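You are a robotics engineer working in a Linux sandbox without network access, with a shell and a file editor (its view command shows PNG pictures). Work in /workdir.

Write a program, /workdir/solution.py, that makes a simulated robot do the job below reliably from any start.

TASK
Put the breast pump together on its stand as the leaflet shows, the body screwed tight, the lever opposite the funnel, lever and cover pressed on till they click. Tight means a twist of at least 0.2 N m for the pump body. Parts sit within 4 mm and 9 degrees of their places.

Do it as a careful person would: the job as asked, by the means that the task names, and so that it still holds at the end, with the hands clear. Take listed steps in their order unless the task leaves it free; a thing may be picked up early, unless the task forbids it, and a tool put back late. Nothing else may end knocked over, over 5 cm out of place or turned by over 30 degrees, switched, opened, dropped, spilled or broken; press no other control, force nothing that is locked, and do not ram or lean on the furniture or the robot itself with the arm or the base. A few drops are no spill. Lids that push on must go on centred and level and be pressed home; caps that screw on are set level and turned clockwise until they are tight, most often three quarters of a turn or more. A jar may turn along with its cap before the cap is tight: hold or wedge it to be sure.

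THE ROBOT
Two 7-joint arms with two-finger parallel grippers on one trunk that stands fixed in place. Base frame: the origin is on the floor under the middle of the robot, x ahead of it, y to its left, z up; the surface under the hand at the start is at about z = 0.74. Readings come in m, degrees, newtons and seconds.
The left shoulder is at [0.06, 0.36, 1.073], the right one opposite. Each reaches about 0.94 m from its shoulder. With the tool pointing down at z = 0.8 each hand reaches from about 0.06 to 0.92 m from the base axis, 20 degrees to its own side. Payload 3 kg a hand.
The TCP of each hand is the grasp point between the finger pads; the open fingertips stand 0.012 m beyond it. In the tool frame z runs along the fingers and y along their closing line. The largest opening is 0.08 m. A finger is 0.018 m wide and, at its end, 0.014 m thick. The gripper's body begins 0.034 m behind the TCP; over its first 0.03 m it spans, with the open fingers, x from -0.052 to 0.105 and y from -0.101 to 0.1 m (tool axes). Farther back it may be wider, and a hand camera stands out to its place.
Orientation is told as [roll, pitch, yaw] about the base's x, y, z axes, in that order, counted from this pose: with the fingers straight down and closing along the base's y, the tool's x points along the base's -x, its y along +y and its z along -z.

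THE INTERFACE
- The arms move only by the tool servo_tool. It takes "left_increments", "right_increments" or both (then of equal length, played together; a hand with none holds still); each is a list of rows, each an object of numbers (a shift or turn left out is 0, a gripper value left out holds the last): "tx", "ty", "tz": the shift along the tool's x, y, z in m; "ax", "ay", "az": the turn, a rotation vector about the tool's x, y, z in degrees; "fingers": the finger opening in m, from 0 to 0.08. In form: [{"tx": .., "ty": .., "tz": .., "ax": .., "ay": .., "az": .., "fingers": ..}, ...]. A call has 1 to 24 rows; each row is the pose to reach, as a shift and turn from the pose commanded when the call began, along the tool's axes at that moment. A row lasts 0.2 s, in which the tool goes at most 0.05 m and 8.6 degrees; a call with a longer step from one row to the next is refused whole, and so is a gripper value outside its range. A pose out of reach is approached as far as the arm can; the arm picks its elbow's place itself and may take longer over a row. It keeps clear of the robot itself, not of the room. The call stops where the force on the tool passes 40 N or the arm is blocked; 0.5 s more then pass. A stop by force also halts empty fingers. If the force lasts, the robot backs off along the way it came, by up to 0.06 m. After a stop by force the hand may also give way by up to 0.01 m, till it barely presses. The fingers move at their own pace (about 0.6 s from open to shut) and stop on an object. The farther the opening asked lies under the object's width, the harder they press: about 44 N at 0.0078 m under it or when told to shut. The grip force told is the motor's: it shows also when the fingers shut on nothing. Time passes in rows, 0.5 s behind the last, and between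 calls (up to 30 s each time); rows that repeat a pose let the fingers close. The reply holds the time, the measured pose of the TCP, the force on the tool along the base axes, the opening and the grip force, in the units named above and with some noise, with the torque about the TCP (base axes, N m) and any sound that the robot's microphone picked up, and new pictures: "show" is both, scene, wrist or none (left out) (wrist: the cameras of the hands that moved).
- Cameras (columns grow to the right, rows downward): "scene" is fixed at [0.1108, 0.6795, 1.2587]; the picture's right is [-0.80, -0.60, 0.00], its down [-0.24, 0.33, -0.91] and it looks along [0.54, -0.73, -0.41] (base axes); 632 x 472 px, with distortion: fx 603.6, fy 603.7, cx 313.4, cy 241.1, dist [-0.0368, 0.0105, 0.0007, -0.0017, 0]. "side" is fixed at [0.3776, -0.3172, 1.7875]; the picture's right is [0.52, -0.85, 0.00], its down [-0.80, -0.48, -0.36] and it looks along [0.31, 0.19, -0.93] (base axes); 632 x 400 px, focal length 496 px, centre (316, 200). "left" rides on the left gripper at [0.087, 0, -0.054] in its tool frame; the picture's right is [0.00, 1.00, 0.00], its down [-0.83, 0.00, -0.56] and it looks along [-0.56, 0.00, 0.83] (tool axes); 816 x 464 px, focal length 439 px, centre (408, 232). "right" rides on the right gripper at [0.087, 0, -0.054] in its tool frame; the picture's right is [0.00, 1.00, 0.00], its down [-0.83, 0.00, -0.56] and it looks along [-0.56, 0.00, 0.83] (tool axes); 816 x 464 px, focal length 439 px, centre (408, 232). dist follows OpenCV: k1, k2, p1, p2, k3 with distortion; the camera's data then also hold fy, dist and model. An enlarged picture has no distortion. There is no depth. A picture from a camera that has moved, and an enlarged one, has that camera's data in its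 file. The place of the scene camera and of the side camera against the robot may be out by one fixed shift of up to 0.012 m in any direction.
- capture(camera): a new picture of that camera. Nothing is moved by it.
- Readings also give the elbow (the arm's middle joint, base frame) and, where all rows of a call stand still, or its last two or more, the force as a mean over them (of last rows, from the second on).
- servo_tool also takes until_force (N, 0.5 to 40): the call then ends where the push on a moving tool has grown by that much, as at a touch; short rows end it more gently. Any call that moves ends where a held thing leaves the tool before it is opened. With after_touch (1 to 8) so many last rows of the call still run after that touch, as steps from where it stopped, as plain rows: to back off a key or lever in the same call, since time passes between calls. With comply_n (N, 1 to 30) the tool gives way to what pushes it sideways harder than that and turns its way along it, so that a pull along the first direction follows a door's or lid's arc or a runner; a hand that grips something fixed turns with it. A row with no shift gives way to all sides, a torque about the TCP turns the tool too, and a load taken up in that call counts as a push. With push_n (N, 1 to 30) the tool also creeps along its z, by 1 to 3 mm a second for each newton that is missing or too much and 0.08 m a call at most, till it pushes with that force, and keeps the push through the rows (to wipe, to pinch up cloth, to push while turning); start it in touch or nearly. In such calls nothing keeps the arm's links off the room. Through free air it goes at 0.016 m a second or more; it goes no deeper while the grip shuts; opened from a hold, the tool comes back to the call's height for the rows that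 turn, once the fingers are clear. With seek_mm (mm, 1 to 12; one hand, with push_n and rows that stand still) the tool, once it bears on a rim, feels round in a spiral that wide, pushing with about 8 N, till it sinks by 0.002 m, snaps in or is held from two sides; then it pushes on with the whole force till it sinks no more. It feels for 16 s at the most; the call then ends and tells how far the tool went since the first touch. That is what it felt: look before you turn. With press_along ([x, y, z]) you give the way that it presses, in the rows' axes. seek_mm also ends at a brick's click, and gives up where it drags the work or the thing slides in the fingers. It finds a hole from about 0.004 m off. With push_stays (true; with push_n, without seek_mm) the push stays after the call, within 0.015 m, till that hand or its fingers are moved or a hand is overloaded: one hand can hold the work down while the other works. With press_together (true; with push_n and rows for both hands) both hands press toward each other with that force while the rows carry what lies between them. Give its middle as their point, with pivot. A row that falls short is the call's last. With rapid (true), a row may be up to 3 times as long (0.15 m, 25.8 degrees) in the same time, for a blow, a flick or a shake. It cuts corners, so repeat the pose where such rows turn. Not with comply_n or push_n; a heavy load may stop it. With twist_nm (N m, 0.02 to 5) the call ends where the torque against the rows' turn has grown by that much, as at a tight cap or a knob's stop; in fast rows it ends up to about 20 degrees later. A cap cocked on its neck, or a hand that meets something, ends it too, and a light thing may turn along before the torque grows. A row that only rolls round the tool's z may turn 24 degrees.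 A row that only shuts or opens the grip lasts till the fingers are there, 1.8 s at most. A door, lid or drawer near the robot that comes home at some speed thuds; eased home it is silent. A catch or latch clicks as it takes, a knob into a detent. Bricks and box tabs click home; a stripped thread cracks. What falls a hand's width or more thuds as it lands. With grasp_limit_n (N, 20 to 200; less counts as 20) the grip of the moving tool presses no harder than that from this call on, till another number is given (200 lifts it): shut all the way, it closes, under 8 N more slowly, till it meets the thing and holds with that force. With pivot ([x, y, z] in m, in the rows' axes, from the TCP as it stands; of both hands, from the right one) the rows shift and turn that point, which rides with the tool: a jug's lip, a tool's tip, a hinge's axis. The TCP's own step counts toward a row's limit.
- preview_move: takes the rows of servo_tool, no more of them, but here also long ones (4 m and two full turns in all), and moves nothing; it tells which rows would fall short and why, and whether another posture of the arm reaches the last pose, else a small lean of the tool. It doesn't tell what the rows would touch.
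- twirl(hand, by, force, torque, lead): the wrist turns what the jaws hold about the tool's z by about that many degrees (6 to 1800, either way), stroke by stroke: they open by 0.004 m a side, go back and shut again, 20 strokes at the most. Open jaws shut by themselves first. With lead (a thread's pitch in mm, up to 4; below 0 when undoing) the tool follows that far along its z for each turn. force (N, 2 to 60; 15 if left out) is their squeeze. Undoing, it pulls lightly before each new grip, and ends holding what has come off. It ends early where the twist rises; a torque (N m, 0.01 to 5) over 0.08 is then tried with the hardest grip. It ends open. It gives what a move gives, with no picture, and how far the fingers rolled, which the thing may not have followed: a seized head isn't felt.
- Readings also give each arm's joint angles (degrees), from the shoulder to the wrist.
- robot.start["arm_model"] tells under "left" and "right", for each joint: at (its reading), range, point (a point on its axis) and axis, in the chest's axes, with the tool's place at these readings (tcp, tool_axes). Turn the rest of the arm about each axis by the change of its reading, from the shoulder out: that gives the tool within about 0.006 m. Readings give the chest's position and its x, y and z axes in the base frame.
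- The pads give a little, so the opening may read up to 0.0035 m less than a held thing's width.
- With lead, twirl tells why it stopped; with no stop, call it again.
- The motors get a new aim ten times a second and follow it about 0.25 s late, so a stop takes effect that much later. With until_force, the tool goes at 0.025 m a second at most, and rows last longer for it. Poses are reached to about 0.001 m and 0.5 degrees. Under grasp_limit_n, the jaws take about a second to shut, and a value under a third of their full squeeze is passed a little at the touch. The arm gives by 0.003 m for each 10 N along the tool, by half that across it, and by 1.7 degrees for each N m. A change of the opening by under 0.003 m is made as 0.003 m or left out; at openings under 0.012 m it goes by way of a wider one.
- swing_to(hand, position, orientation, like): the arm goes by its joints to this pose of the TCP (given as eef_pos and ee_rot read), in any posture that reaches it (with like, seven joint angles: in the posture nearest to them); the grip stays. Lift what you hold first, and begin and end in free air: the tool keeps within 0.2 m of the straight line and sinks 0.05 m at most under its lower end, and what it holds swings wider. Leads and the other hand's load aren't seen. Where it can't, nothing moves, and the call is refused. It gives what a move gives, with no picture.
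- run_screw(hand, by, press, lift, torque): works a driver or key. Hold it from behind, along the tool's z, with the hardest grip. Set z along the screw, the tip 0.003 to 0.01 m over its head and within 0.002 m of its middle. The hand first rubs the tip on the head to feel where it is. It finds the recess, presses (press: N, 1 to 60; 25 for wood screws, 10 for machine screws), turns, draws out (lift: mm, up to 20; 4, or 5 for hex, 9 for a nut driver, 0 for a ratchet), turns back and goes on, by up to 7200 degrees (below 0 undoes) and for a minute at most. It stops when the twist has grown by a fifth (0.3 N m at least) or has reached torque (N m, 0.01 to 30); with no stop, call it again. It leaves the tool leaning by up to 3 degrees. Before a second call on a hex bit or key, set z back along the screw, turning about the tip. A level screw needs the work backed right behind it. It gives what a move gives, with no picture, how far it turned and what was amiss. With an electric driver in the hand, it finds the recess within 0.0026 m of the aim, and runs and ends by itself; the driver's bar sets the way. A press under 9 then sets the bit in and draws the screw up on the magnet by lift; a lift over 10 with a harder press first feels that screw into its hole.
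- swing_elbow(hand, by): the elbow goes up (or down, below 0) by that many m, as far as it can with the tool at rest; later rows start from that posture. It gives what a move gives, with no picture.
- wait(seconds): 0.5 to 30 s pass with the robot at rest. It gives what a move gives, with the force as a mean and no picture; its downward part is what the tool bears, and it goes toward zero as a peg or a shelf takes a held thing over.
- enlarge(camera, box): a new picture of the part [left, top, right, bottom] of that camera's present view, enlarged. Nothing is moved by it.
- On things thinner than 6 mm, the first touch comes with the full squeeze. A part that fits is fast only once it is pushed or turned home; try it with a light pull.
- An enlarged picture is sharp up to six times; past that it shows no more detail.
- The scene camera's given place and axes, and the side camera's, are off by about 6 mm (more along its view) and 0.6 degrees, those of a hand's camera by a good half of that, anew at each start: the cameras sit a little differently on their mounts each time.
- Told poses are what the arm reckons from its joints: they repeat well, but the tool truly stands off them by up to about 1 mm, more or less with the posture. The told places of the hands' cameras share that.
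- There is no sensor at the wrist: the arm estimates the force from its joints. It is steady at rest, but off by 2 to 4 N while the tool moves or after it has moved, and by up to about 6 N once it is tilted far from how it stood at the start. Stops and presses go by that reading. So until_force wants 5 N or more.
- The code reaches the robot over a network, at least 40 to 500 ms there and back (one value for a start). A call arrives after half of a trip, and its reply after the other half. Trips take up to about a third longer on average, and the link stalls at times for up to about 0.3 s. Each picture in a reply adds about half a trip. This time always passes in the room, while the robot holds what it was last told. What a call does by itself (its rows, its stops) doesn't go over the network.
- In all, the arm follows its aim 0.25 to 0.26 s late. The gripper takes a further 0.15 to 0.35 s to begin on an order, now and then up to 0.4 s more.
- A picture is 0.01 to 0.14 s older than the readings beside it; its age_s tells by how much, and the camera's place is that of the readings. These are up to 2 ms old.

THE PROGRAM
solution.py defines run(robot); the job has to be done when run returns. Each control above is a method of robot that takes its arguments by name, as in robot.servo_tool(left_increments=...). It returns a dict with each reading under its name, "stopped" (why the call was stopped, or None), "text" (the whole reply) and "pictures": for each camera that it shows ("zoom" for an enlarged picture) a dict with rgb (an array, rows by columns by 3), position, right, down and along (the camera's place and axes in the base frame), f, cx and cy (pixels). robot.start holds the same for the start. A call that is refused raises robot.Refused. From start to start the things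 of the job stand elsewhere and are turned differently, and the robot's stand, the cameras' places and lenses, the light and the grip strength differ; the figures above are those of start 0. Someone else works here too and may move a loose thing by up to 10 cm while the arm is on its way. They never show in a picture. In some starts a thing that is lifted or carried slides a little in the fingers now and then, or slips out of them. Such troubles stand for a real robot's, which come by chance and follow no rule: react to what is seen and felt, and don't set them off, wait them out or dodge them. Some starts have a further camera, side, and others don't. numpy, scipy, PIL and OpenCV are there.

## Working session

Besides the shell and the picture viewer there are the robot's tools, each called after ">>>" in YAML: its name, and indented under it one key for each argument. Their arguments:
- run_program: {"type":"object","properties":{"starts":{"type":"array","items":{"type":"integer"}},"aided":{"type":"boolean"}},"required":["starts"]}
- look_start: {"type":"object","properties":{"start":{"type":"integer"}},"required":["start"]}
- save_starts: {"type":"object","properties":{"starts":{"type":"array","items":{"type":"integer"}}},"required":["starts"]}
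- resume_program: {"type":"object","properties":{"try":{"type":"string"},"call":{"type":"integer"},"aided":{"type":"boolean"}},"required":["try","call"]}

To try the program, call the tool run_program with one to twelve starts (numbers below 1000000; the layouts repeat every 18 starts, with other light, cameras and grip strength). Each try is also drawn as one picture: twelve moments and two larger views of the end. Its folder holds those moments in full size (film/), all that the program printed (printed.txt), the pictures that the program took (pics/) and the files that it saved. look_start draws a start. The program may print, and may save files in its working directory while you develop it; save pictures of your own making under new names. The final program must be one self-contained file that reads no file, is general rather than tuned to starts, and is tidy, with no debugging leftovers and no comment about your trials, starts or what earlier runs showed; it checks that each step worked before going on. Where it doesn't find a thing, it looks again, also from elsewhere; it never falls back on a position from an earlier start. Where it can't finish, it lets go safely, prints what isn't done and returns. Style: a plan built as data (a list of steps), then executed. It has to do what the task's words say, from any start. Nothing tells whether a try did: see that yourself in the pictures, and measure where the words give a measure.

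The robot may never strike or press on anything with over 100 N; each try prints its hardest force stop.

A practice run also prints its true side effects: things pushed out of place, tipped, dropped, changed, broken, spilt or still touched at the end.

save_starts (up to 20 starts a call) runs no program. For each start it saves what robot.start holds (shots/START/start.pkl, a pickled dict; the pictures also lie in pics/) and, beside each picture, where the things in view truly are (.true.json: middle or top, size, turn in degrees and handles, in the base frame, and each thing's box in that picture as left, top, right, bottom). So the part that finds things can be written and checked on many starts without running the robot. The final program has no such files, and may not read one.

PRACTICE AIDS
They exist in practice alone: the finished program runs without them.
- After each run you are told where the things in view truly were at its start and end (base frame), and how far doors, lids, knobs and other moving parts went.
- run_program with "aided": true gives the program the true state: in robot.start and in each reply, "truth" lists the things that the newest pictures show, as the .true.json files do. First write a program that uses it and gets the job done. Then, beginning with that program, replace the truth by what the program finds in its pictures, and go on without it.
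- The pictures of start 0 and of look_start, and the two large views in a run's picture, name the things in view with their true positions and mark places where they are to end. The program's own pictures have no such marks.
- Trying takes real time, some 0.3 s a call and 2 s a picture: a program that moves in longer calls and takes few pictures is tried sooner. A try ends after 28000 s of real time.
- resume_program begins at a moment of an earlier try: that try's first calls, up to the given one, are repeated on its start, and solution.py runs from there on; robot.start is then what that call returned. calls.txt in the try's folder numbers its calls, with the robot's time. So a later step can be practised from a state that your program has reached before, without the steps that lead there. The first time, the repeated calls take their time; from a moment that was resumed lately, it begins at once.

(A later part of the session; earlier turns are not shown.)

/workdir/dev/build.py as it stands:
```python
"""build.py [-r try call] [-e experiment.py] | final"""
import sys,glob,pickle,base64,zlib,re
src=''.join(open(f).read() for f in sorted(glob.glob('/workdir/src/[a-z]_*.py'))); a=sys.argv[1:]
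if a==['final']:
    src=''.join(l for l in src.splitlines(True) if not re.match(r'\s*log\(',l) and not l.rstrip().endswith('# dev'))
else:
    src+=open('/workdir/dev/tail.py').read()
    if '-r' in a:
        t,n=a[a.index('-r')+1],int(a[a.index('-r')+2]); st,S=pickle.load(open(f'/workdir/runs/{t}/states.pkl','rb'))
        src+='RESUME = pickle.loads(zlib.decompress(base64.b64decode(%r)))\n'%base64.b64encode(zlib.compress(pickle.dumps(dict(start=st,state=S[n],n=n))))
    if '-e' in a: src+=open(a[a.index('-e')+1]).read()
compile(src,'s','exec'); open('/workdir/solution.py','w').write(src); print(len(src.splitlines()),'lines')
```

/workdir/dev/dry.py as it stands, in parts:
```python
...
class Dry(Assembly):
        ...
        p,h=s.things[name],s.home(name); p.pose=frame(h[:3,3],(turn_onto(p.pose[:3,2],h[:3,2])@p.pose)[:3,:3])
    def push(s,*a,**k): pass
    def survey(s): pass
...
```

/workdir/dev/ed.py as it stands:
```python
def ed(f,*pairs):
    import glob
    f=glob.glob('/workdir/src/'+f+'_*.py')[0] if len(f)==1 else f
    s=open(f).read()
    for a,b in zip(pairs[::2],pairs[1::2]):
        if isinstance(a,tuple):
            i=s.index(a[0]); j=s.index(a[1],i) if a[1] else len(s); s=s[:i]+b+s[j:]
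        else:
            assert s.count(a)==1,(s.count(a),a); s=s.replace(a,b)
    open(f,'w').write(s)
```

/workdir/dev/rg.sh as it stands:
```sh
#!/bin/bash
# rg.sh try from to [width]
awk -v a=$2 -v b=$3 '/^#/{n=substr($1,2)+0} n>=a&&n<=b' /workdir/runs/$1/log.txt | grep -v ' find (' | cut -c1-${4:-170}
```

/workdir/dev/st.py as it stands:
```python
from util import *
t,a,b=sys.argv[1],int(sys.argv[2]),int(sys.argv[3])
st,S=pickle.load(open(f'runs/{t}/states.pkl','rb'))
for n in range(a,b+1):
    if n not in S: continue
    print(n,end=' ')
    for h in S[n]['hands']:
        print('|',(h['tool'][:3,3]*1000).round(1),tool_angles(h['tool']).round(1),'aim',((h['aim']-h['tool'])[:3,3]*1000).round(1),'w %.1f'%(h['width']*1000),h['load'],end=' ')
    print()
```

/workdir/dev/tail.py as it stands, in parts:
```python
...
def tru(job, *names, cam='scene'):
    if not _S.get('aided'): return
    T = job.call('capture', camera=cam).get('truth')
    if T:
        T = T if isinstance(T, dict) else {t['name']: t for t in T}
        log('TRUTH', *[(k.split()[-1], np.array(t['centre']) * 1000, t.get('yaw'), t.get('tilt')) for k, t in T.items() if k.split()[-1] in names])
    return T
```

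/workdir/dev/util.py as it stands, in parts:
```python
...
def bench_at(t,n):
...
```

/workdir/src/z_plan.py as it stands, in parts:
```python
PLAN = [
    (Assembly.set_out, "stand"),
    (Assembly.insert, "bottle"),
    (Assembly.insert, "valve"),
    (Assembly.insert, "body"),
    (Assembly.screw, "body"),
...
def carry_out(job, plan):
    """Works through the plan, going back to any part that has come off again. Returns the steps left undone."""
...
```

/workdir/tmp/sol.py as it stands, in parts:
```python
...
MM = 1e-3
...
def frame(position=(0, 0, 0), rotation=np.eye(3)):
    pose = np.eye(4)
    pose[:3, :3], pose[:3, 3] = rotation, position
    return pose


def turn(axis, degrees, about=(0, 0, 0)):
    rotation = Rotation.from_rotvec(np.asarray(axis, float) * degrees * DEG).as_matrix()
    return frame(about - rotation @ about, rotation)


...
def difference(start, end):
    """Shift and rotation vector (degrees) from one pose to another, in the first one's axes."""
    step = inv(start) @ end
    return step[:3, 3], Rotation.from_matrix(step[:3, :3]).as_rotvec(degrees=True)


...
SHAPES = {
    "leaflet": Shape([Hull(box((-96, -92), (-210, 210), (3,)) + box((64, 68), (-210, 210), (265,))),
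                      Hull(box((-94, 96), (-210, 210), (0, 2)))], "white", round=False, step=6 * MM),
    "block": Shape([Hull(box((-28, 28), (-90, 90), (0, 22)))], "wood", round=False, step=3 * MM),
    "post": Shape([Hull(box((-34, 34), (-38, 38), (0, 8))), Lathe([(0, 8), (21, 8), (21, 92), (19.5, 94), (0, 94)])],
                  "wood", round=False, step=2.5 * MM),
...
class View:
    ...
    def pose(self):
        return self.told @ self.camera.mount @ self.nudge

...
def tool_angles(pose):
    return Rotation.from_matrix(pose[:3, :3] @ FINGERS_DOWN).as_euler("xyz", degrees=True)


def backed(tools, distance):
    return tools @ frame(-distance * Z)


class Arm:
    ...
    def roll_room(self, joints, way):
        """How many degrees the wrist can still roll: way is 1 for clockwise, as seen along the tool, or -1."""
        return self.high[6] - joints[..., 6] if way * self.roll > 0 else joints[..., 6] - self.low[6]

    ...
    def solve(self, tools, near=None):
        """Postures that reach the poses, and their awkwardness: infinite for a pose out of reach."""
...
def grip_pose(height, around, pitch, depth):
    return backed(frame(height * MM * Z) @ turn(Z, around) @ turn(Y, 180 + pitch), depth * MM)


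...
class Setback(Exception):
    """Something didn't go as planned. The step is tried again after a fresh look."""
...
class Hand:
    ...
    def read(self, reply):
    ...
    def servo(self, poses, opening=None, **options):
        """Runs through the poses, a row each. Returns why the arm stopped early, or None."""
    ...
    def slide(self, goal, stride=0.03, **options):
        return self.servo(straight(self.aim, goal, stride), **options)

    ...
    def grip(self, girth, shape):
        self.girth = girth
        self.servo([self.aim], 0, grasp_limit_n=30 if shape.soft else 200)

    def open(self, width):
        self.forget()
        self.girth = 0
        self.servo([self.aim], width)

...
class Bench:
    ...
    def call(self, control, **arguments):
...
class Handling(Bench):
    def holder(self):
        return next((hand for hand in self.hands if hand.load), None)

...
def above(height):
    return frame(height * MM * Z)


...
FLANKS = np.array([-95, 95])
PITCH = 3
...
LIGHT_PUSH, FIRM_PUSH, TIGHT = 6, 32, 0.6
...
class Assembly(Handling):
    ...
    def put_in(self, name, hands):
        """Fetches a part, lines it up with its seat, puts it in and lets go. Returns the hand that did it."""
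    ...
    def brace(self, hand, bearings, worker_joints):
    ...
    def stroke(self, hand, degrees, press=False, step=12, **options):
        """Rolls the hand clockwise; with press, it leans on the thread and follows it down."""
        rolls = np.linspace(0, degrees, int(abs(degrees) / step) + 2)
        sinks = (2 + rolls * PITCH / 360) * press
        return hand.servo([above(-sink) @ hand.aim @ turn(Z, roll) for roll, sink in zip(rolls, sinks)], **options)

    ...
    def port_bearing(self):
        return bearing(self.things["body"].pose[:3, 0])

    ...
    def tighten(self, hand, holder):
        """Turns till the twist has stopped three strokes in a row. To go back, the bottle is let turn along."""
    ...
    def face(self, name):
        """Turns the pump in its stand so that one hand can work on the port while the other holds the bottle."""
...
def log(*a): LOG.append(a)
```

```bash
cd /workdir && cat > dev/t34.py <<'E'
import re,glob,sys
for f in sorted(glob.glob(f'runs/{sys.argv[1]}_*/log.txt')):
    out=[];last=''
    for l in open(f):
        if ' review ' in l: last=l.split()[3][:3]
        if 'TRUTH' in l:
            d={m[0]:(m[1].split(),float(m[2])) for m in re.findall(r'\((\w+) \[([^\]]*)\] (\S+) \S+\)',l)}
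            if 'body' in d and 'bottle' in d and last not in('bot','val'): out.append('%s %d'%(last,(d['body'][1]-d['bottle'][1])%360))
    print(f.split('/')[1],' | '.join(out))
E
python3 dev/t34.py 041; grep -h "tighten" runs/041_start46/log.txt runs/041_start59/log.txt | cut -c1-120; for s in 46 50 64 53 61; do grep -v ' find (' runs/041_start$s/log.txt | grep -B5 "SETBACK.*\(hold\|reach\|caught\)" | cut -c1-150; done
```

```text
041_start46 bod 105 | bod 95 | dia 95 | ste 95 | lev 97 | fun 97 | cus 97 | cov 98
041_start50 bod 151 | bod 144 | dia 143 | ste 143 | lev 146 | fun 145 | cus 144 | cov 141
041_start51 bod 274 | bod 258 | dia 258 | ste 258 | lev 259 | fun 258 | cus 258 | cov 258
041_start53 bod 150 | bod 143 | dia 143 | ste 143 | lev 147 | fun 148 | cus 147 | cov 149 | cov 149
041_start57 bod 234 | bod 225 | dia 226 | ste 226 | lev 229 | fun 230 | cus 229 | cov 230
041_start59 bod 297 | bod 285 | dia 285 | ste 285 | lev 286 | fun 286 | cus 287 | cov 288
041_start60 bod 338 | bod 325 | dia 326 | ste 326 | lev 327 | fun 328 | cus 328 | cus 328 | cov 329
041_start61 bod 202 | bod 177 | dia 177 | ste 177 | lev 177 | fun 179 | cus 177 | cov 178
041_start62 bod 240 | bod 211 | dia 212 | ste 212 | lev 211 | fun 211 | cus 211 | cov 212
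041_start63 bod 100 | bod 71 | dia 71 | ste 71 | lev 68 | fun 69 | cus 70 | cov 71
041_start64 bod 86 | bod 67 | dia 67 | ste 66 | lev 67 | fun 68 | cus 66 | cov 66
041_start65 bod 217 | bod 206 | dia 207 | ste 206 | lev 214 | fun 214 | cus 215 | cov 215
#321 472s tighten 0 [0.3 -0.2 90.1] [0.35 -0.28 -0.03] [0.06 -0.07 -0.53]
#326 487s tighten 0 [-0 -0.3 89.8] [0.06 -0.17 -0.1] [0.11 0.05 -0.61]
#331 501s tighten 1 [-0.1 -0.1 78.7] [0.15 -0.06 -0.41] [0.29 0 -0.35]
#335 507s tighten 2 [-0.2 -0.1 2.3] [0.24 -0.06 -0.27] [0.4 -0.05 -0.11]
#336 508s tighten 3 [-0.1 -0 4.6] [0.1 -0.06 -0.17] [0.07 -0.12 -0.18]
#253 381s tighten 1 [-0.1 0.2 24.1] [-0.05 0.36 -0.11] [0.04 -0.17 0.46]
#254 384s tighten 2 [-0.3 0.3 43.7] [0.03 0.11 -0.16] [0.01 0.06 0.3]
#255 386s tighten 3 [-0.3 0.3 46.1] [0.05 0.03 -0.26] [0.07 0.05 0.24]
#40 38s STEP set_out stand 0
#40 38s spot [0.59 0.07 0.74] [0.6 0.09 0.76]
#40 38s fetch stand left 0.32 0.064 [-0 0 38.5] [0 -0 -1] (0.14 0.135)
#44 71s inspect 0.707 [601.5 90.9 764.7] v044.jpg
#47 77s grip 0 64 [-0.19 0.02 0.45] 28.6
#48 78s SETBACK the left hand didn't get hold of a part
#405 611s TRUTH (bottle [580 -150 799] 115 0) (body [583 -132 873] -99 0) (lever [576 -170 878] -100 0)
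#405 611s STEP insert funnel 0
#405 611s fetch funnel left 1.41 0.0558 [-0 0 65] [0 -0 -1] (0.484 inf)
#409 618s inspect 0.781 [454.9 379.4 769.6] v409.jpg
#412 624s grip 0 55.8 [-0.3 -0.76 -0.18] 28.1
#413 625s SETBACK the left hand didn't get hold of a part
#40 42s STEP set_out stand 0
#40 42s spot [0.59 0.07 0.74] [0.6 0.09 0.76]
#40 42s fetch stand left 0.32 0.064 [-0 0 38.5] [0 -0 -1] (0.14 0.135)
#44 77s inspect 0.715 [601.4 90.9 764.5] v044.jpg
#47 82s grip 0 64 [-0.4 -0.12 -0.36] 18.8
#48 84s SETBACK the left hand didn't get hold of a part
#251 391s watch right 0.435 [0.54 -0.3 1.07] [0 -20.7 120]
#255 394s review body 0.637 (0.456) [0.2 2.4 3.2] 1 v255.jpg
#256 394s TRUTH (bottle [441 -130 799] 141 0) (body [436 -112 873] -76 0)
#256 394s STEP face body 0
#256 394s face 4.19 left 185 103
#258 406s SETBACK a place is out of the left arm's reach
#523 746s push 5.03 0.739 give 2.78 [-2.5 -2 4.7] 47.6
#523 746s pushed 0 [8 0.9 0.2]
#525 747s in hand 0.718 [-2.5 1.3 -1.4] [4 3.9 -0] v525.jpg
#525 747s measure (0.679) pump [1.8 0.6 -0.3] [0.26 -0.96 -1.01] 0.511 hold [2.6 -0.5 1.5] v525.jpg
#525 747s seen [7.8 0.9 6.6]
#526 751s SETBACK the cushion caught on its way in
```

```bash
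cd /workdir && awk '/STEP screw/{f=1} /STEP insert diaph/{f=0} f' runs/041_start65/log.txt | cut -c1-170 | grep -v "find ("; awk '/STEP insert lever/{f=1} /STEP insert funnel/{f=0} f' runs/041_start65/log.txt | cut -c1-170 | tail -18;  awk '/STEP screw/{f=1} /STEP insert diaph/{f=0} f' runs/041_start53/log.txt | cut -c1-170 | grep -v "find ("
```

```text
#236 390s STEP screw body 0
#236 390s screw 5.52 right 135 601
#241 401s glance (0.714) [1.9 -0.8 0.3] [-0.05 -0.18 0.1] [5.5 0.3 0.3] v241.jpg
#244 407s grip 49.1 50 [-0.08 0.25 0.05] 43.2
#245 411s stroke 164 [-1.5 3.6 5.2] [-0.05 0.02 0] [6.6 11 21.6 132.3 -6.4 37.8 -198.9]
#253 424s glance (0.66) [0.44 0.68 0.03] [0.27 0.44 0.14] [4.2 0.3 0.4] v253.jpg
#256 430s grip 49.1 50 [-0.41 0.25 -0.16] 42.6
#257 435s stroke 181 [-1.8 2.2 5.1] [-0.29 0.12 -0.06] [6.2 11.3 22 132.2 -6.5 37.6 -199.4]
#265 449s glance (0.677) [0.12 0.56 0.22] [-0.21 -0.25 -0.1] [2.8 0.3 0.7] v265.jpg
#268 455s grip 49.1 50 [0.09 0.01 0.23] 42.6
#269 459s stroke 180 [-1 2.3 4.8] [-0.31 -0.01 -0.13] [3.1 11.8 25 132.2 -8 37.5 -197.8]
#277 473s glance (0.632) [-0.17 0.31 -0.06] [0.23 0.55 0.16] [1.5 0.8 1.2] v277.jpg
#280 479s grip 49.1 50 [-0.1 0.12 -0.06] 43.1
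#281 482s stroke 128 [-1.4 2.2 3.8] [-0.28 -0.05 -0.05] [11.2 11.4 17.1 132.2 -5.5 37.4 -147.3]
#289 496s glance (0.7) [-0.44 0.53 0.09] [-0.07 -0.38 -0.07] [0.52 1.33 1.33] v289.jpg
#292 502s grip 49.1 50 [-0.11 -0.06 0.27] 42.7
#292 502s brace right 141 6 4.79 [12.4]
#297 513s grip 49.9 53 [0.31 0.07 0.09] 30.3
#299 523s tighten 0 [0.1 -0.2 90] [-0.21 0.03 -0.05] [0.24 0.07 -0.61]
#303 532s TEXT servo_tool stopped in row 8 (left hand): the torque grew by the amount asked; the commanded pose is now the measured one
#303 532s tighten 1 [-0.2 -0 16.8] [-0.05 -0.12 -0.12] [0.22 0.14 -0.51]
#304 535s TEXT servo_tool stopped in row 7 (left hand): the torque grew by the amount asked; the commanded pose is now the measured one
#304 535s tighten 2 [-0.2 0.2 30.7] [-0.14 0.23 -0.22] [0.2 0.04 -0.51]
#305 537s TEXT servo_tool stopped in row 4 (left hand): the torque grew by the amount asked; the commanded pose is now the measured one
#305 537s tighten 3 [-0 0.1 32.8] [-0.22 0.11 -0.35] [0.25 -0.07 -0.46]
#311 545s watch right 0.405 [0.59 -0.01 1.03] [-0 -20.9 119.9]
#315 549s review body 0.715 (0.393) [0.2 0.3 1.8] 1 v315.jpg
#316 549s TRUTH (bottle [521 113 799] 122 0) (body [505 122 873] -32 0)
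#316 549s STEP face body 0
#316 549s face 3.25 left 40 148
#321 561s glance (0.711) [0.13 0.45 -0.59] [-0.09 -0.21 0.02] [0.2 0.3 1.8] v321.jpg
#324 567s grip 49.1 50 [0.2 -0.07 0.09] 42.9
#325 570s stroke 108 [-0.3 1 1.3] [-0.21 -0.06 -0.07] [9.1 11.3 18.8 132.7 -6 36.6 -107]
#329 574s glance (0.684) [-0.61 0.16 -0.38] [-0.05 -0.2 0.29] [0.2 0.5 2] v329.jpg
#418 712s grip 49.5 51 [-0.23 0.51 -0.36] 43.1
#423 716s in hand 0.704 [-0.59 -0.64 -1.15] [-0.24 0.06 -0.14] v423.jpg
#425 720s watch right 0.661 [0.51 -0.13 1.08] [-0 -30.9 89.9]
#430 726s in hand 0.71 [-0.09 0.04 -0.64] [0.06 -0.03 0.1] v430.jpg
#430 726s measure (0.658) pump [0.96 -1.15 0.17] [-0.37 -0.27 0.07] 1.72 hold [0.18 0.02 0.51] v430.jpg
#430 726s line up [0.3 -0.9 -10.8] [-0.48 0.16 0.07]
#433 730s in hand 0.722 [0.08 0.2 0.21] [-0.09 0.14 -0.01] v433.jpg
#433 730s measure (0.655) pump [-0.03 0.06 0.01] [-0.19 -0.01 0.1] 1.59 hold [0.25 -0.22 -0.38] v433.jpg
#433 730s line up [-0.14 0.3 -0.13] [-0.18 0.14 0.27]
#436 741s push 3.1 0 give 1.3 [-0.7 0.2 3.1] 49.5
#437 742s push 7.5 0.503 give 3.79 [0.5 -0.5 7.5] 49.5
#438 744s push 12.6 0.505 give 6.79 [-0.1 0.4 12.6] 49.5
#439 746s TEXT servo_tool heard: snap
#439 746s push 17.8 1.31 give 8.99 [-3.2 0.4 17.8] 49.5
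#439 746s pushed 1 [-0.18 1.2 0.46]
#443 752s watch right 0.511 [0.51 -0.13 1.06] [-0 -30.9 89.9]
#445 752s review lever 0.744 (0.589) [0.1 0.15 0.87] 0.00926 v445.jpg
#446 752s TRUTH (bottle [520 112 799] 7 0) (body [534 124 873] -139 0) (lever [505 99 878] -139 0)
#177 242s STEP screw body 0
#177 242s screw 3.87 right 105 646
#182 256s glance (0.633) [1.45 0.07 0.05] [0.12 -0.43 0.1] [5.9 0.7 1.5] v182.jpg
#185 262s grip 49.3 50 [-0.06 -0.32 0.03] 37.1
#186 266s stroke 175 [0.1 0.8 5.6] [0.09 0.33 0.06] [20.1 28.7 34.5 110.2 -21.6 47.9 -191]
#194 279s glance (0.63) [0.56 -0.18 -0.43] [-0.2 0.37 0.12] [5 0.6 1.7] v194.jpg
#197 285s grip 49.3 50 [-0.04 0.01 -0.26] 36.9
#198 289s stroke 180 [-1.1 0.9 6.1] [0.16 0.19 0.35] [19.2 29.3 35.5 110 -22.4 47.8 -190.6]
#206 302s glance (0.621) [-0.68 1.22 -0.66] [0.05 -0.54 -0.57] [3.9 1.3 2.3] v206.jpg
#209 308s grip 49.3 50 [-0.18 -0.06 -0] 36.4
#210 312s stroke 179 [-1.6 0.9 4.5] [-0.06 0.09 0.18] [19 29.5 35.7 110.2 -23.1 47.8 -189.7]
#218 325s glance (0.636) [0.28 -0.57 -1.05] [0.16 -0.04 -0.07] [2.9 1 2.2] v218.jpg
#221 331s grip 49.3 50 [-0.27 0.39 0.47] 37.2
#222 334s stroke 133 [-1.4 1 3.8] [0.01 0.17 0.22] [25.9 27.6 28.1 110.4 -17.5 46.5 -146.4]
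#230 348s glance (0.672) [-0.84 0.69 -1.09] [0.2 -0.34 -0.37] [2 1.2 2.3] v230.jpg
#233 353s grip 49.3 50 [-0.18 0.21 -0.36] 36.6
#233 353s brace right 117 12 2.91 [30.5]
#238 364s grip 49.3 53 [0.15 0.48 -0.06] 28.5
#240 372s TEXT servo_tool left hand out of reach, approached as far as the arm can: row 10 (row 10: the arm would meet the other arm; short by 0.0 m and 3.0 degrees)
#240 372s tighten 1 [0.1 -0.2 80.9] [-0.07 0.14 0.12] [-0.01 -0.03 -0.34]
#244 382s TEXT servo_tool stopped in row 18 (left hand): the torque grew by the amount asked; the commanded pose is now the measured one
#244 382s tighten 2 [0 0 44] [0.13 0.11 -0.09] [0.08 -0.18 -0.12]
#245 383s TEXT servo_tool stopped in row 4 (left hand): the torque grew by the amount asked; the commanded pose is now the measured one
#245 383s tighten 3 [0.1 -0.1 46.4] [0.14 0.08 0.08] [0.13 -0.08 -0.24]
#251 391s watch right 0.435 [0.54 -0.3 1.07] [0 -20.7 120]
#255 394s review body 0.637 (0.456) [0.2 2.4 3.2] 1 v255.jpg
#256 394s TRUTH (bottle [441 -130 799] 141 0) (body [436 -112 873] -76 0)
#256 394s STEP face body 0
#256 394s face 4.19 left 185 103
#258 406s SETBACK a place is out of the left arm's reach
#300 456s survey leaflet(944 226 873 0) block(610 375 751 0) post(690 -169 787 0) stand(440 -130 763 0) bottle(438 -128 799 3) valve(440 -129 846 3) body(437 -113 873 1) 
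#300 456s STEP face body 1
#300 456s face 4.15 left 185 103
#305 498s glance (0.663) [0.09 1.45 -0.07] [-0.29 -0.58 0.33] [0.2 2.4 3.2] v305.jpg
#308 503s grip 49.3 50 [0.21 0.35 0.11] 36.8
#309 505s stroke -81.8 [-1.8 -1.7 1] [0.41 0.03 0.04] [25 -0.1 6.2 147.6 0 32.6 25.6]
#313 509s glance (0.679) [-0.53 -0.57 -0.29] [0.1 0 -0.04] [0.2 2.4 3.1] v313.jpg
```

```bash
cd /workdir && sed -n 437,441p runs/041_start65/calls.txt; cat > dev/x5.py <<'E'
def EXPERIMENT(robot):
    job = Assembly(robot); h = job.holder(); o = h.other
    def see(tag):
        T = job.call('capture', camera='scene')['truth']; T = T if isinstance(T, dict) else {t['name']: t for t in T}
        y = {k.split()[-1]: t['yaw'] for k, t in T.items()}
        log(tag, tool_angles(h.tool)[2], 'Tz', h.torque[2], o.torque[2], 'Fz', h.force[2], 'rel', (y['body'] - y.get('bottle', 0)) % 360, 'body', y['body'], 'lever', y['lever'])
    h.slide(h.tool, 3 * MM); see('start')
    job.brace(o, job.port_bearing() + FLANKS, h.joints); see('braced')
    def steps(n, d):
        for k in range(n):
            g = h.aim @ turn(Z, d); h.servo([g] * 3); see('turn %d' % d)
    steps(5, -2); steps(12, 2); steps(12, -2); steps(10, 2)
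    h.slide(h.tool, 3 * MM)
    for k in range(12):
        goal = frame(1.5 * MM * Z) @ h.aim
        h.servo([goal] * 3); see('pull')
E
python3 dev/build.py -r 041_start65 439 -e dev/x5.py
```

```text
437 744.1 s servo_tool
438 745.7 s servo_tool
439 747.3 s servo_tool
440 748.9 s servo_tool
441 750.4 s servo_tool
2239 lines
```

>>> resume_program:
  try: "041_start65"
  call: 439
  aided: true

```text
start 65: the program ran to its end; ended at 858 s after 112 calls; force stops 0; side effects: pump bottle is still touched; pump lever is still touched; picture: runs/042_start65/film.png
truly, at the start (base frame, m): pump stand middle [0.738, 0.095, 0.763], turned 86.0 degrees; collecting bottle middle [0.733, -0.019, 0.787], turned 59.0 degrees; pump valve middle [0.571, 0.258, 0.752], turned -47.0 degrees; pump diaphragm middle [0.465, -0.04, 0.752], turned -20.0 degrees; pump stem middle [0.664, -0.253, 0.763], turned -74.0 degrees; pump funnel middle [0.751, 0.252, 0.769], turned -34.0 degrees; funnel cushion middle [0.565, -0.048, 0.762], turned 46.0 degrees; pump body middle [0.899, 0.395, 0.76], turned 115.0 degrees; pump lever middle [0.853, -0.254, 0.761], turned -42.0 degrees; funnel cover middle [0.707, 0.496, 0.752], turned 141.0 degrees; funnel block middle [0.66, 0.325, 0.751], turned -90.0 degrees; lever post middle [0.74, -0.22, 0.787], turned -90.0 degrees
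truly, at the end (base frame, m): pump stand middle [0.521, 0.112, 0.763], turned 55.0 degrees; collecting bottle middle [0.521, 0.111, 0.799], turned 36.0 degrees; pump valve middle [0.521, 0.11, 0.846], turned -99.0 degrees; pump diaphragm middle [0.521, 0.112, 0.909], turned 33.0 degrees; pump stem middle [0.522, 0.112, 0.924], turned -78.0 degrees; pump funnel middle [0.751, 0.252, 0.769], turned -34.0 degrees; funnel cushion middle [0.565, -0.048, 0.762], turned 46.0 degrees; pump body middle [0.531, 0.126, 0.873], turned -123.0 degrees; pump lever middle [0.504, 0.102, 0.914], turned -157.0 degrees; funnel cover middle [0.707, 0.496, 0.752], turned 141.0 degrees; funnel block middle [0.66, 0.325, 0.751], turned -90.0 degrees; lever post middle [0.74, -0.22, 0.787], turned -90.0 degrees
```

```bash
cd /workdir && dev/rg.sh 042_start65 0 9999 150 | cut -d' ' -f3-
```

```text
start -176 Tz -0.09 -0.22 Fz -0.6 rel 201 body -122 lever -141
brace right 136 0 5.21 [9.5]
grip 51.5 53 [0.05 -0.42 0.15] 25.6
braced -176 Tz 0.06 -0.41 Fz 0.09 rel 201 body -123 lever -141
turn -2 -174 Tz -0.08 -0.41 Fz 0.21 rel 201 body -123 lever -139
turn -2 -172 Tz -0.1 -0.4 Fz -0.34 rel 201 body -123 lever -137
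turn -2 -171 Tz -0.01 -0.41 Fz -0.53 rel 201 body -123 lever -135
turn -2 -170 Tz 0.01 -0.41 Fz -0.37 rel 201 body -123 lever -134
turn -2 -170 Tz 0 -0.4 Fz -0.43 rel 201 body -123 lever -134
turn 2 -172 Tz -0.08 -0.4 Fz -0.45 rel 201 body -123 lever -136
turn 2 -174 Tz -0.1 -0.43 Fz -0.37 rel 201 body -123 lever -138
turn 2 -175 Tz -0.05 -0.41 Fz -0.28 rel 201 body -123 lever -140
turn 2 -178 Tz -0.04 -0.41 Fz -0.87 rel 201 body -123 lever -142
turn 2 -179 Tz 0.05 -0.41 Fz -0.26 rel 201 body -123 lever -144
turn 2 179 Tz -0.11 -0.41 Fz -0.29 rel 201 body -123 lever -146
turn 2 177 Tz -0.04 -0.42 Fz -0.31 rel 201 body -123 lever -148
turn 2 175 Tz -0.14 -0.41 Fz -0.31 rel 201 body -123 lever -150
turn 2 172 Tz -0.13 -0.41 Fz -1.17 rel 201 body -123 lever -152
turn 2 170 Tz -0.14 -0.4 Fz -0.91 rel 201 body -123 lever -154
turn 2 169 Tz -0.21 -0.41 Fz -0.6 rel 201 body -123 lever -156
turn 2 166 Tz 0.04 -0.4 Fz -1.34 rel 201 body -123 lever -158
turn -2 168 Tz -0.17 -0.4 Fz -1.26 rel 201 body -123 lever -156
turn -2 170 Tz -0.11 -0.39 Fz -0.9 rel 201 body -123 lever -154
turn -2 172 Tz -0.12 -0.41 Fz -1.03 rel 201 body -123 lever -152
turn -2 174 Tz -0.06 -0.41 Fz -0.24 rel 201 body -123 lever -150
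turn -2 176 Tz -0.08 -0.4 Fz 0.29 rel 201 body -123 lever -148
turn -2 178 Tz -0.05 -0.41 Fz 0.72 rel 201 body -123 lever -146
turn -2 -180 Tz 0.04 -0.39 Fz 1.12 rel 201 body -123 lever -144
turn -2 -178 Tz 0.03 -0.41 Fz 0.16 rel 201 body -123 lever -142
turn -2 -176 Tz -0.01 -0.4 Fz 0.49 rel 201 body -123 lever -140
turn -2 -174 Tz -0.12 -0.42 Fz 0.62 rel 201 body -123 lever -138
turn -2 -172 Tz -0.11 -0.4 Fz -0.72 rel 201 body -123 lever -136
turn -2 -170 Tz -0.11 -0.44 Fz -0.24 rel 201 body -123 lever -134
turn 2 -172 Tz -0.11 -0.41 Fz 0.21 rel 201 body -123 lever -136
turn 2 -174 Tz -0.07 -0.42 Fz 0.01 rel 201 body -123 lever -138
turn 2 -176 Tz -0.01 -0.4 Fz 0.15 rel 201 body -123 lever -140
turn 2 -178 Tz -0.09 -0.41 Fz 0.3 rel 201 body -123 lever -142
turn 2 -180 Tz -0.13 -0.4 Fz -0.31 rel 201 body -123 lever -144
turn 2 179 Tz -0.02 -0.4 Fz -0.65 rel 201 body -123 lever -146
turn 2 176 Tz -0.05 -0.4 Fz -0.06 rel 201 body -123 lever -148
turn 2 174 Tz -0.03 -0.42 Fz 0.29 rel 201 body -123 lever -150
turn 2 172 Tz 0.02 -0.4 Fz 0.59 rel 201 body -123 lever -152
turn 2 171 Tz -0.01 -0.39 Fz 0.59 rel 201 body -123 lever -154
pull 167 Tz -0.29 -0.41 Fz -0.96 rel 201 body -123 lever -157
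pull 167 Tz -0.28 -0.42 Fz -1.45 rel 201 body -123 lever -157
pull 167 Tz -0.28 -0.43 Fz -1.43 rel 201 body -123 lever -157
pull 167 Tz -0.15 -0.41 Fz -1.79 rel 201 body -123 lever -157
pull 167 Tz -0.18 -0.43 Fz -1.42 rel 201 body -123 lever -157
pull 167 Tz -0.13 -0.4 Fz -0.97 rel 201 body -123 lever -157
pull 167 Tz -0.09 -0.41 Fz -0.98 rel 201 body -123 lever -157
pull 167 Tz -0.08 -0.4 Fz -1.03 rel 201 body -123 lever -157
pull 167 Tz -0.07 -0.4 Fz -1.17 rel 201 body -123 lever -157
pull 167 Tz -0.02 -0.39 Fz -1 rel 201 body -123 lever -157
pull 167 Tz -0.05 -0.4 Fz -0.86 rel 201 body -123 lever -157
pull 167 Tz -0.02 -0.4 Fz -0.92 rel 201 body -123 lever -157
END real 1.04e+03 cpu 2.64
```

```bash
cd /workdir && python3 - <<'E'
s=open('dev/x5.py').read()
s=s.replace("    h.slide(h.tool, 3 * MM); see('start')","""    class Done(Exception): pass
    def stop(**k): raise Done
    h.let_go = stop; h.aim = h.tool; o.aim = o.tool
    h.slide(frame(0.05 * Z) @ h.aim)
    for k in range(3):
        try: job.put_in('lever', job.hands)
        except Setback as e: log('SETBACK', e)
        except Done: break
    h.slide(h.tool, 3 * MM); see('start')""")
open('dev/x5.py','w').write(s)
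E
python3 dev/build.py -r 041_start65 439 -e dev/x5.py
```

```text
2247 lines
```

>>> resume_program:
  try: "041_start65"
  call: 439
  aided: true

```text
start 65: the program ran to its end; ended at 897 s after 133 calls; force stops 0; side effects: pump bottle is still touched; pump lever is still touched; picture: runs/043_start65/film.png
truly, at the start (base frame, m): pump stand middle [0.738, 0.095, 0.763], turned 86.0 degrees; collecting bottle middle [0.733, -0.019, 0.787], turned 59.0 degrees; pump valve middle [0.571, 0.258, 0.752], turned -47.0 degrees; pump diaphragm middle [0.465, -0.04, 0.752], turned -20.0 degrees; pump stem middle [0.664, -0.253, 0.763], turned -74.0 degrees; pump funnel middle [0.751, 0.252, 0.769], turned -34.0 degrees; funnel cushion middle [0.565, -0.048, 0.762], turned 46.0 degrees; pump body middle [0.899, 0.395, 0.76], turned 115.0 degrees; pump lever middle [0.853, -0.254, 0.761], turned -42.0 degrees; funnel cover middle [0.707, 0.496, 0.752], turned 141.0 degrees; funnel block middle [0.66, 0.325, 0.751], turned -90.0 degrees; lever post middle [0.74, -0.22, 0.787], turned -90.0 degrees
truly, at the end (base frame, m): pump stand middle [0.523, 0.108, 0.763], turned 55.0 degrees; collecting bottle middle [0.522, 0.108, 0.8], turned 33.0 degrees; pump valve middle [0.522, 0.109, 0.847], turned -101.0 degrees; pump diaphragm middle [0.522, 0.11, 0.91], turned 7.0 degrees; pump stem middle [0.522, 0.11, 0.925], turned -103.0 degrees; pump funnel middle [0.751, 0.252, 0.769], turned -34.0 degrees; funnel cushion middle [0.565, -0.048, 0.762], turned 46.0 degrees; pump body middle [0.537, 0.119, 0.874], turned -147.0 degrees; pump lever middle [0.504, 0.1, 0.896], turned -150.0 degrees; funnel cover middle [0.707, 0.496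, 0.752], turned 141.0 degrees; funnel block middle [0.66, 0.325, 0.751], turned -90.0 degrees; lever post middle [0.74, -0.22, 0.787], turned -90.0 degrees
```

```bash
cd /workdir && dev/rg.sh 043_start65 0 9999 120 | cut -d' ' -f3- | grep -v "in hand\|measure\|line up"
```

```text
watch right 0.424 [0.51 -0.13 1.08] [-0 -30.9 89.9]
SETBACK the lever can't be lined up
watch right 0.345 [0.51 -0.14 1.08] [-0 -30.9 89.9]
push 3.53 0 give 0.625 [0 1.9 3.5] 49.5
push 8.18 0.314 give 3.31 [-0.3 1.3 8.2] 49.5
push 13 1.03 give 5.6 [0.7 1.6 13] 49.5
TEXT servo_tool heard: snap
push 16 1.73 give 7.9 [-0.3 2.5 16] 49.5
pushed 1 [-0.4 1.38 0.55]
start -161 Tz -0.13 -0.28 Fz 2.9 rel 201 body -122 lever -124
brace right 145 -6 7.04 [4.1]
grip 48 53 [0.01 -0.3 0.47] 28
braced -161 Tz -0.11 -0.41 Fz 3.45 rel 201 body -122 lever -124
turn -2 -160 Tz -0.03 -0.36 Fz 2.06 rel 202 body -121 lever -123
turn -2 -160 Tz 0.04 -0.39 Fz 1.59 rel 202 body -121 lever -123
turn -2 -160 Tz 0.01 -0.38 Fz 1.86 rel 202 body -121 lever -123
turn -2 -160 Tz 0.01 -0.47 Fz 1.49 rel 202 body -121 lever -123
turn -2 -160 Tz -0.01 -0.49 Fz 1.42 rel 202 body -121 lever -123
turn 2 -162 Tz -0.07 -0.5 Fz 0.86 rel 200 body -123 lever -125
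turn 2 -164 Tz -0.12 -0.42 Fz 0.66 rel 197 body -125 lever -127
turn 2 -165 Tz -0.08 -0.42 Fz 0.48 rel 196 body -126 lever -128
turn 2 -168 Tz -0.02 -0.44 Fz 0.07 rel 193 body -129 lever -131
turn 2 -170 Tz 0.02 -0.58 Fz 0.87 rel 191 body -131 lever -133
turn 2 -172 Tz 0 -0.63 Fz 0.42 rel 189 body -133 lever -135
turn 2 -174 Tz 0.03 -0.53 Fz 0.75 rel 187 body -135 lever -137
turn 2 -176 Tz -0.08 -0.62 Fz 0.81 rel 185 body -137 lever -139
turn 2 -178 Tz -0.13 -0.64 Fz 0.65 rel 183 body -139 lever -141
turn 2 -180 Tz -0.08 -0.61 Fz 0.89 rel 181 body -141 lever -143
turn 2 178 Tz 0.01 -0.63 Fz 0.36 rel 179 body -143 lever -145
turn 2 177 Tz 1.01 -1.4 Fz 1.43 rel 179 body -144 lever -146
turn -2 178 Tz 0.21 -0.61 Fz 1.46 rel 179 body -143 lever -145
turn -2 -180 Tz -0.51 0.08 Fz 0.41 rel 179 body -142 lever -143
turn -2 -178 Tz -0.71 0.14 Fz 0.59 rel 179 body -141 lever -142
turn -2 -176 Tz -0.95 0.37 Fz 0.75 rel 179 body -139 lever -141
turn -2 -174 Tz -1.11 0.53 Fz -0.2 rel 179 body -138 lever -139
turn -2 -172 Tz -1.04 0.49 Fz 0.02 rel 179 body -137 lever -139
turn -2 -170 Tz -1.31 0.79 Fz -0.82 rel 180 body -135 lever -137
turn -2 -167 Tz -0.98 0.5 Fz -0.22 rel 180 body -135 lever -137
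turn -2 -166 Tz -0.95 0.42 Fz -0.15 rel 180 body -135 lever -137
turn -2 -164 Tz -0.95 0.45 Fz 0.36 rel 180 body -135 lever -137
turn -2 -162 Tz -0.95 0.41 Fz 0.23 rel 180 body -135 lever -137
turn -2 -160 Tz -0.68 0.37 Fz 0.84 rel 180 body -135 lever -137
turn 2 -161 Tz 0.06 -0.59 Fz 0.11 rel 181 body -136 lever -138
turn 2 -164 Tz 0.4 -0.95 Fz 0.87 rel 181 body -138 lever -141
turn 2 -165 Tz 0.56 -1.11 Fz 0.73 rel 181 body -140 lever -142
turn 2 -168 Tz 0.65 -1.1 Fz 0.34 rel 181 body -140 lever -142
turn 2 -170 Tz 0.52 -1.05 Fz 0.16 rel 181 body -140 lever -142
turn 2 -172 Tz 0.45 -0.97 Fz 0.71 rel 181 body -140 lever -142
turn 2 -174 Tz 0.29 -0.94 Fz 0.49 rel 181 body -140 lever -142
turn 2 -175 Tz 0.54 -1.07 Fz 0.31 rel 181 body -140 lever -143
turn 2 -177 Tz 0.77 -1.41 Fz 1.55 rel 180 body -142 lever -144
turn 2 -179 Tz 0.96 -1.48 Fz 0.8 rel 181 body -143 lever -145
pull 172 Tz 0.92 -1.46 Fz -1.2 rel 180 body -148 lever -150
pull 172 Tz 0.83 -1.39 Fz -3.52 rel 180 body -148 lever -150
pull 172 Tz 0.67 -1.3 Fz -5.76 rel 180 body -148 lever -150
pull 172 Tz 0.68 -1.33 Fz -7.4 rel 180 body -148 lever -150
pull 172 Tz 0.61 -1.25 Fz -10 rel 180 body -148 lever -150
pull 172 Tz 0.69 -1.29 Fz -12.8 rel 180 body -148 lever -150
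pull 172 Tz 0.69 -1.27 Fz -15.1 rel 180 body -148 lever -150
pull 172 Tz 0.66 -1.26 Fz -16 rel 180 body -148 lever -150
pull 171 Tz 0.61 -1.3 Fz -18 rel 180 body -148 lever -150
TEXT servo_tool heard: pop
pull 171 Tz 0.03 -0.37 Fz -7.84 rel 180 body -147 lever -150
pull 172 Tz 0.07 -0.37 Fz 0 rel 180 body -147 lever -150
pull 172 Tz 0.07 -0.36 Fz -0.53 rel 180 body -147 lever -150
END real 510 cpu 12.6
```

```bash
cd /workdir && cat > dev/e_.py <<'E'
from ed import ed
ed('f', '''self.width, self.force = (''','self.width, self.force, self.torque = (',
'"grip_width", "contact_force"','"grip_width", "contact_force", "ft_torque"',
'''        self.torque, self.squeeze = np.array(reply[f"{self.name}_ft_torque"]), reply[f"{self.name}_grasp_force"]  # dev
''','''        self.squeeze = reply[f"{self.name}_grasp_force"]  # dev
''')
ed('i','6, 32, 0.6','6, 32, 0.35',
('    def stroke(','    def turn_body'),'''    def stroke(self, hand, degrees, press=False, step=12):
        """Rolls the hand clockwise; with press, it leans on the thread and follows it down."""
        rolls = np.linspace(0, degrees, int(abs(degrees) / step) + 2)
        sinks = (2 + rolls * PITCH / 360) * press
        return hand.servo([above(-sink) @ hand.aim @ turn(Z, roll) for roll, sink in zip(rolls, sinks)])

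''',
('    def tighten(','    def face('),'''    def tighten(self, hand, holder):
        """Turns in short strokes, till the arms at rest bear a firm twist after three in a row.

        The fingers slip before the twist grows too large. For the hand to go back, the bottle is let turn along.
        """
        start = hand.aim
        for _ in range(10):
            holder.open(0.062)
            hand.slide(start)
            unloaded, firm = hand.torque - holder.torque, 0
            holder.grip(0.053, SHAPES["bottle"])
            for _ in range(int(min(90, hand.arm.roll_room(hand.joints, 1)) / 7.5)):
                if self.stroke(hand, 7.5, step=4):
                    break
                firm = firm + 1 if (hand.torque - holder.torque - unloaded)[2] / 2 > TIGHT else 0
                log("tighten", firm, difference(start, hand.tool)[1][2], (hand.torque - holder.torque - unloaded)[2] / 2, hand.torque[2], holder.torque[2], hand.force, holder.width * 1000)
                tru(self, "body", "bottle")  # dev
                if firm == 3:
                    return
        raise Setback("the body doesn't get tight")

''')
E
cd dev && python3 e_.py; cd ..; sed -i "s/def push(s,\*a,\*\*k): pass/def push(s,*a,**k): pass\n    def tighten(s,h,o): s.stroke(h,40)/" dev/dry.py
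cat > dev/x5.py <<'E'
def EXPERIMENT(robot):
    job = Assembly(robot); print(carry_out(job, PLAN[:6]))
    tru(job, 'body', 'bottle')
E
python3 dev/build.py -e dev/x5.py; python3 dev/st.py 041_start53 256 259; cat > dev/t35.py <<'E'
from util import *
j=bench_at('041_start53',257)
for h in j.hands:
    print(h.name,h.joints)
    body=j.things['body']; grasps = np.array([grip_pose(66, around, 0, 3.5) for around in (0,180)])
    jo,c=h.arm.solve(body.pose@grasps); print(jo,c, h.arm.solve(backed(body.pose@grasps,.05),jo))
E
python3 dev/t35.py
```

```text
2230 lines
256 | [ 441.9 -130.3  952.5] [ -0.   -0.1 -76.2] aim [-0.   0.5  0.2] w 59.2 [] | [ 541.7 -297.2 1069. ] [  0.1 -20.7 120.1] aim [ 0.  -0.4  0.2] w 80.0 [] 
257 | [ 441.9 -130.4  952.5] [  0.   -0.1 -76.3] aim [-0.   0.6  0.2] w 59.2 [] | [ 400.  -440.4 1130.4] [ 0.1 -0.1  0.1] aim [-0.   0.4 -0.4] w 80.0 [] 
258 | [ 441.9 -130.4  952.5] [  0.   -0.1 -76.3] aim [-0.   0.6  0.2] w 59.2 [] | [ 400.2 -440.2 1130.5] [0.1 0.  0.2] aim [-0.2  0.2 -0.5] w 80.0 [] 
259 | [ 441.8 -130.4  952.5] [  0.   -0.1 -75.7] aim [0.1 0.  0. ] w 59.2 [] | [ 400.2 -440.1 1130.5] [0.1 0.  0.2] aim [-0.2  0.1 -0.5] w 80.0 [] 
left [ 38.   20.6  15.1 109.8  -6.8  50.4 -19.8]
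[[  48.48   24.43    3.82  111.36   -2.37   44.26 -202.85]
 [  48.49   24.45    3.82  111.34   -2.37   44.27  -22.85]] [2.62 0.15] (array([[  48.3 ,   19.92,    4.08,  109.99,   -1.91,   50.13, -203.15],
       [  48.3 ,   19.94,    4.08,  109.97,   -1.91,   50.13,  -23.15]]), array([ inf, 0.13]))
right [-11.5 -38.1  -1.5 145.4  -0.9  72.7 -12.5]
[[ 28.55  -0.13   2.57 147.71  -0.    32.34 -72.37]
 [ 28.55  -0.14   2.57 147.73  -0.    32.34 107.63]] [0.45 2.09] (array([[ 28.55,  -6.85,   2.6 , 146.15,   0.47,  40.62, -72.71],
       [ 28.55,  -6.86,   2.6 , 146.16,   0.47,  40.62, 107.29]]), array([0.37, 1.96]))
```

```bash
cd /workdir && ls && wc -l src/*.py && cat dev/x5.py && cat dev/build.py
```

```text
dev
pics
runs
shots
solution.py
src
start0
tmp
   327 src/a_geometry.py
    58 src/b_shapes.py
   181 src/c_fit.py
   181 src/d_find.py
   230 src/e_arm.py
   185 src/f_hand.py
   246 src/g_scene.py
   212 src/h_fetch.py
   487 src/i_job.py
    50 src/z_plan.py
  2157 total
def EXPERIMENT(robot):
    job = Assembly(robot); print(carry_out(job, PLAN[:6]))
    tru(job, 'body', 'bottle')
"""build.py [-r try call] [-e experiment.py] | final"""
import sys,glob,pickle,base64,zlib,re
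src=''.join(open(f).read() for f in sorted(glob.glob('/workdir/src/[a-z]_*.py'))); a=sys.argv[1:]
if a==['final']:
    src=''.join(l for l in src.splitlines(True) if not re.match(r'\s*log\(',l) and not l.rstrip().endswith('# dev'))
else:
    src+=open('/workdir/dev/tail.py').read()
    if '-r' in a:
        t,n=a[a.index('-r')+1],int(a[a.index('-r')+2]); st,S=pickle.load(open(f'/workdir/runs/{t}/states.pkl','rb'))
        src+='RESUME = pickle.loads(zlib.decompress(base64.b64decode(%r)))\n'%base64.b64encode(zlib.compress(pickle.dumps(dict(start=st,state=S[n],n=n))))
    if '-e' in a: src+=open(a[a.index('-e')+1]).read()
compile(src,'s','exec'); open('/workdir/solution.py','w').write(src); print(len(src.splitlines()),'lines')
```

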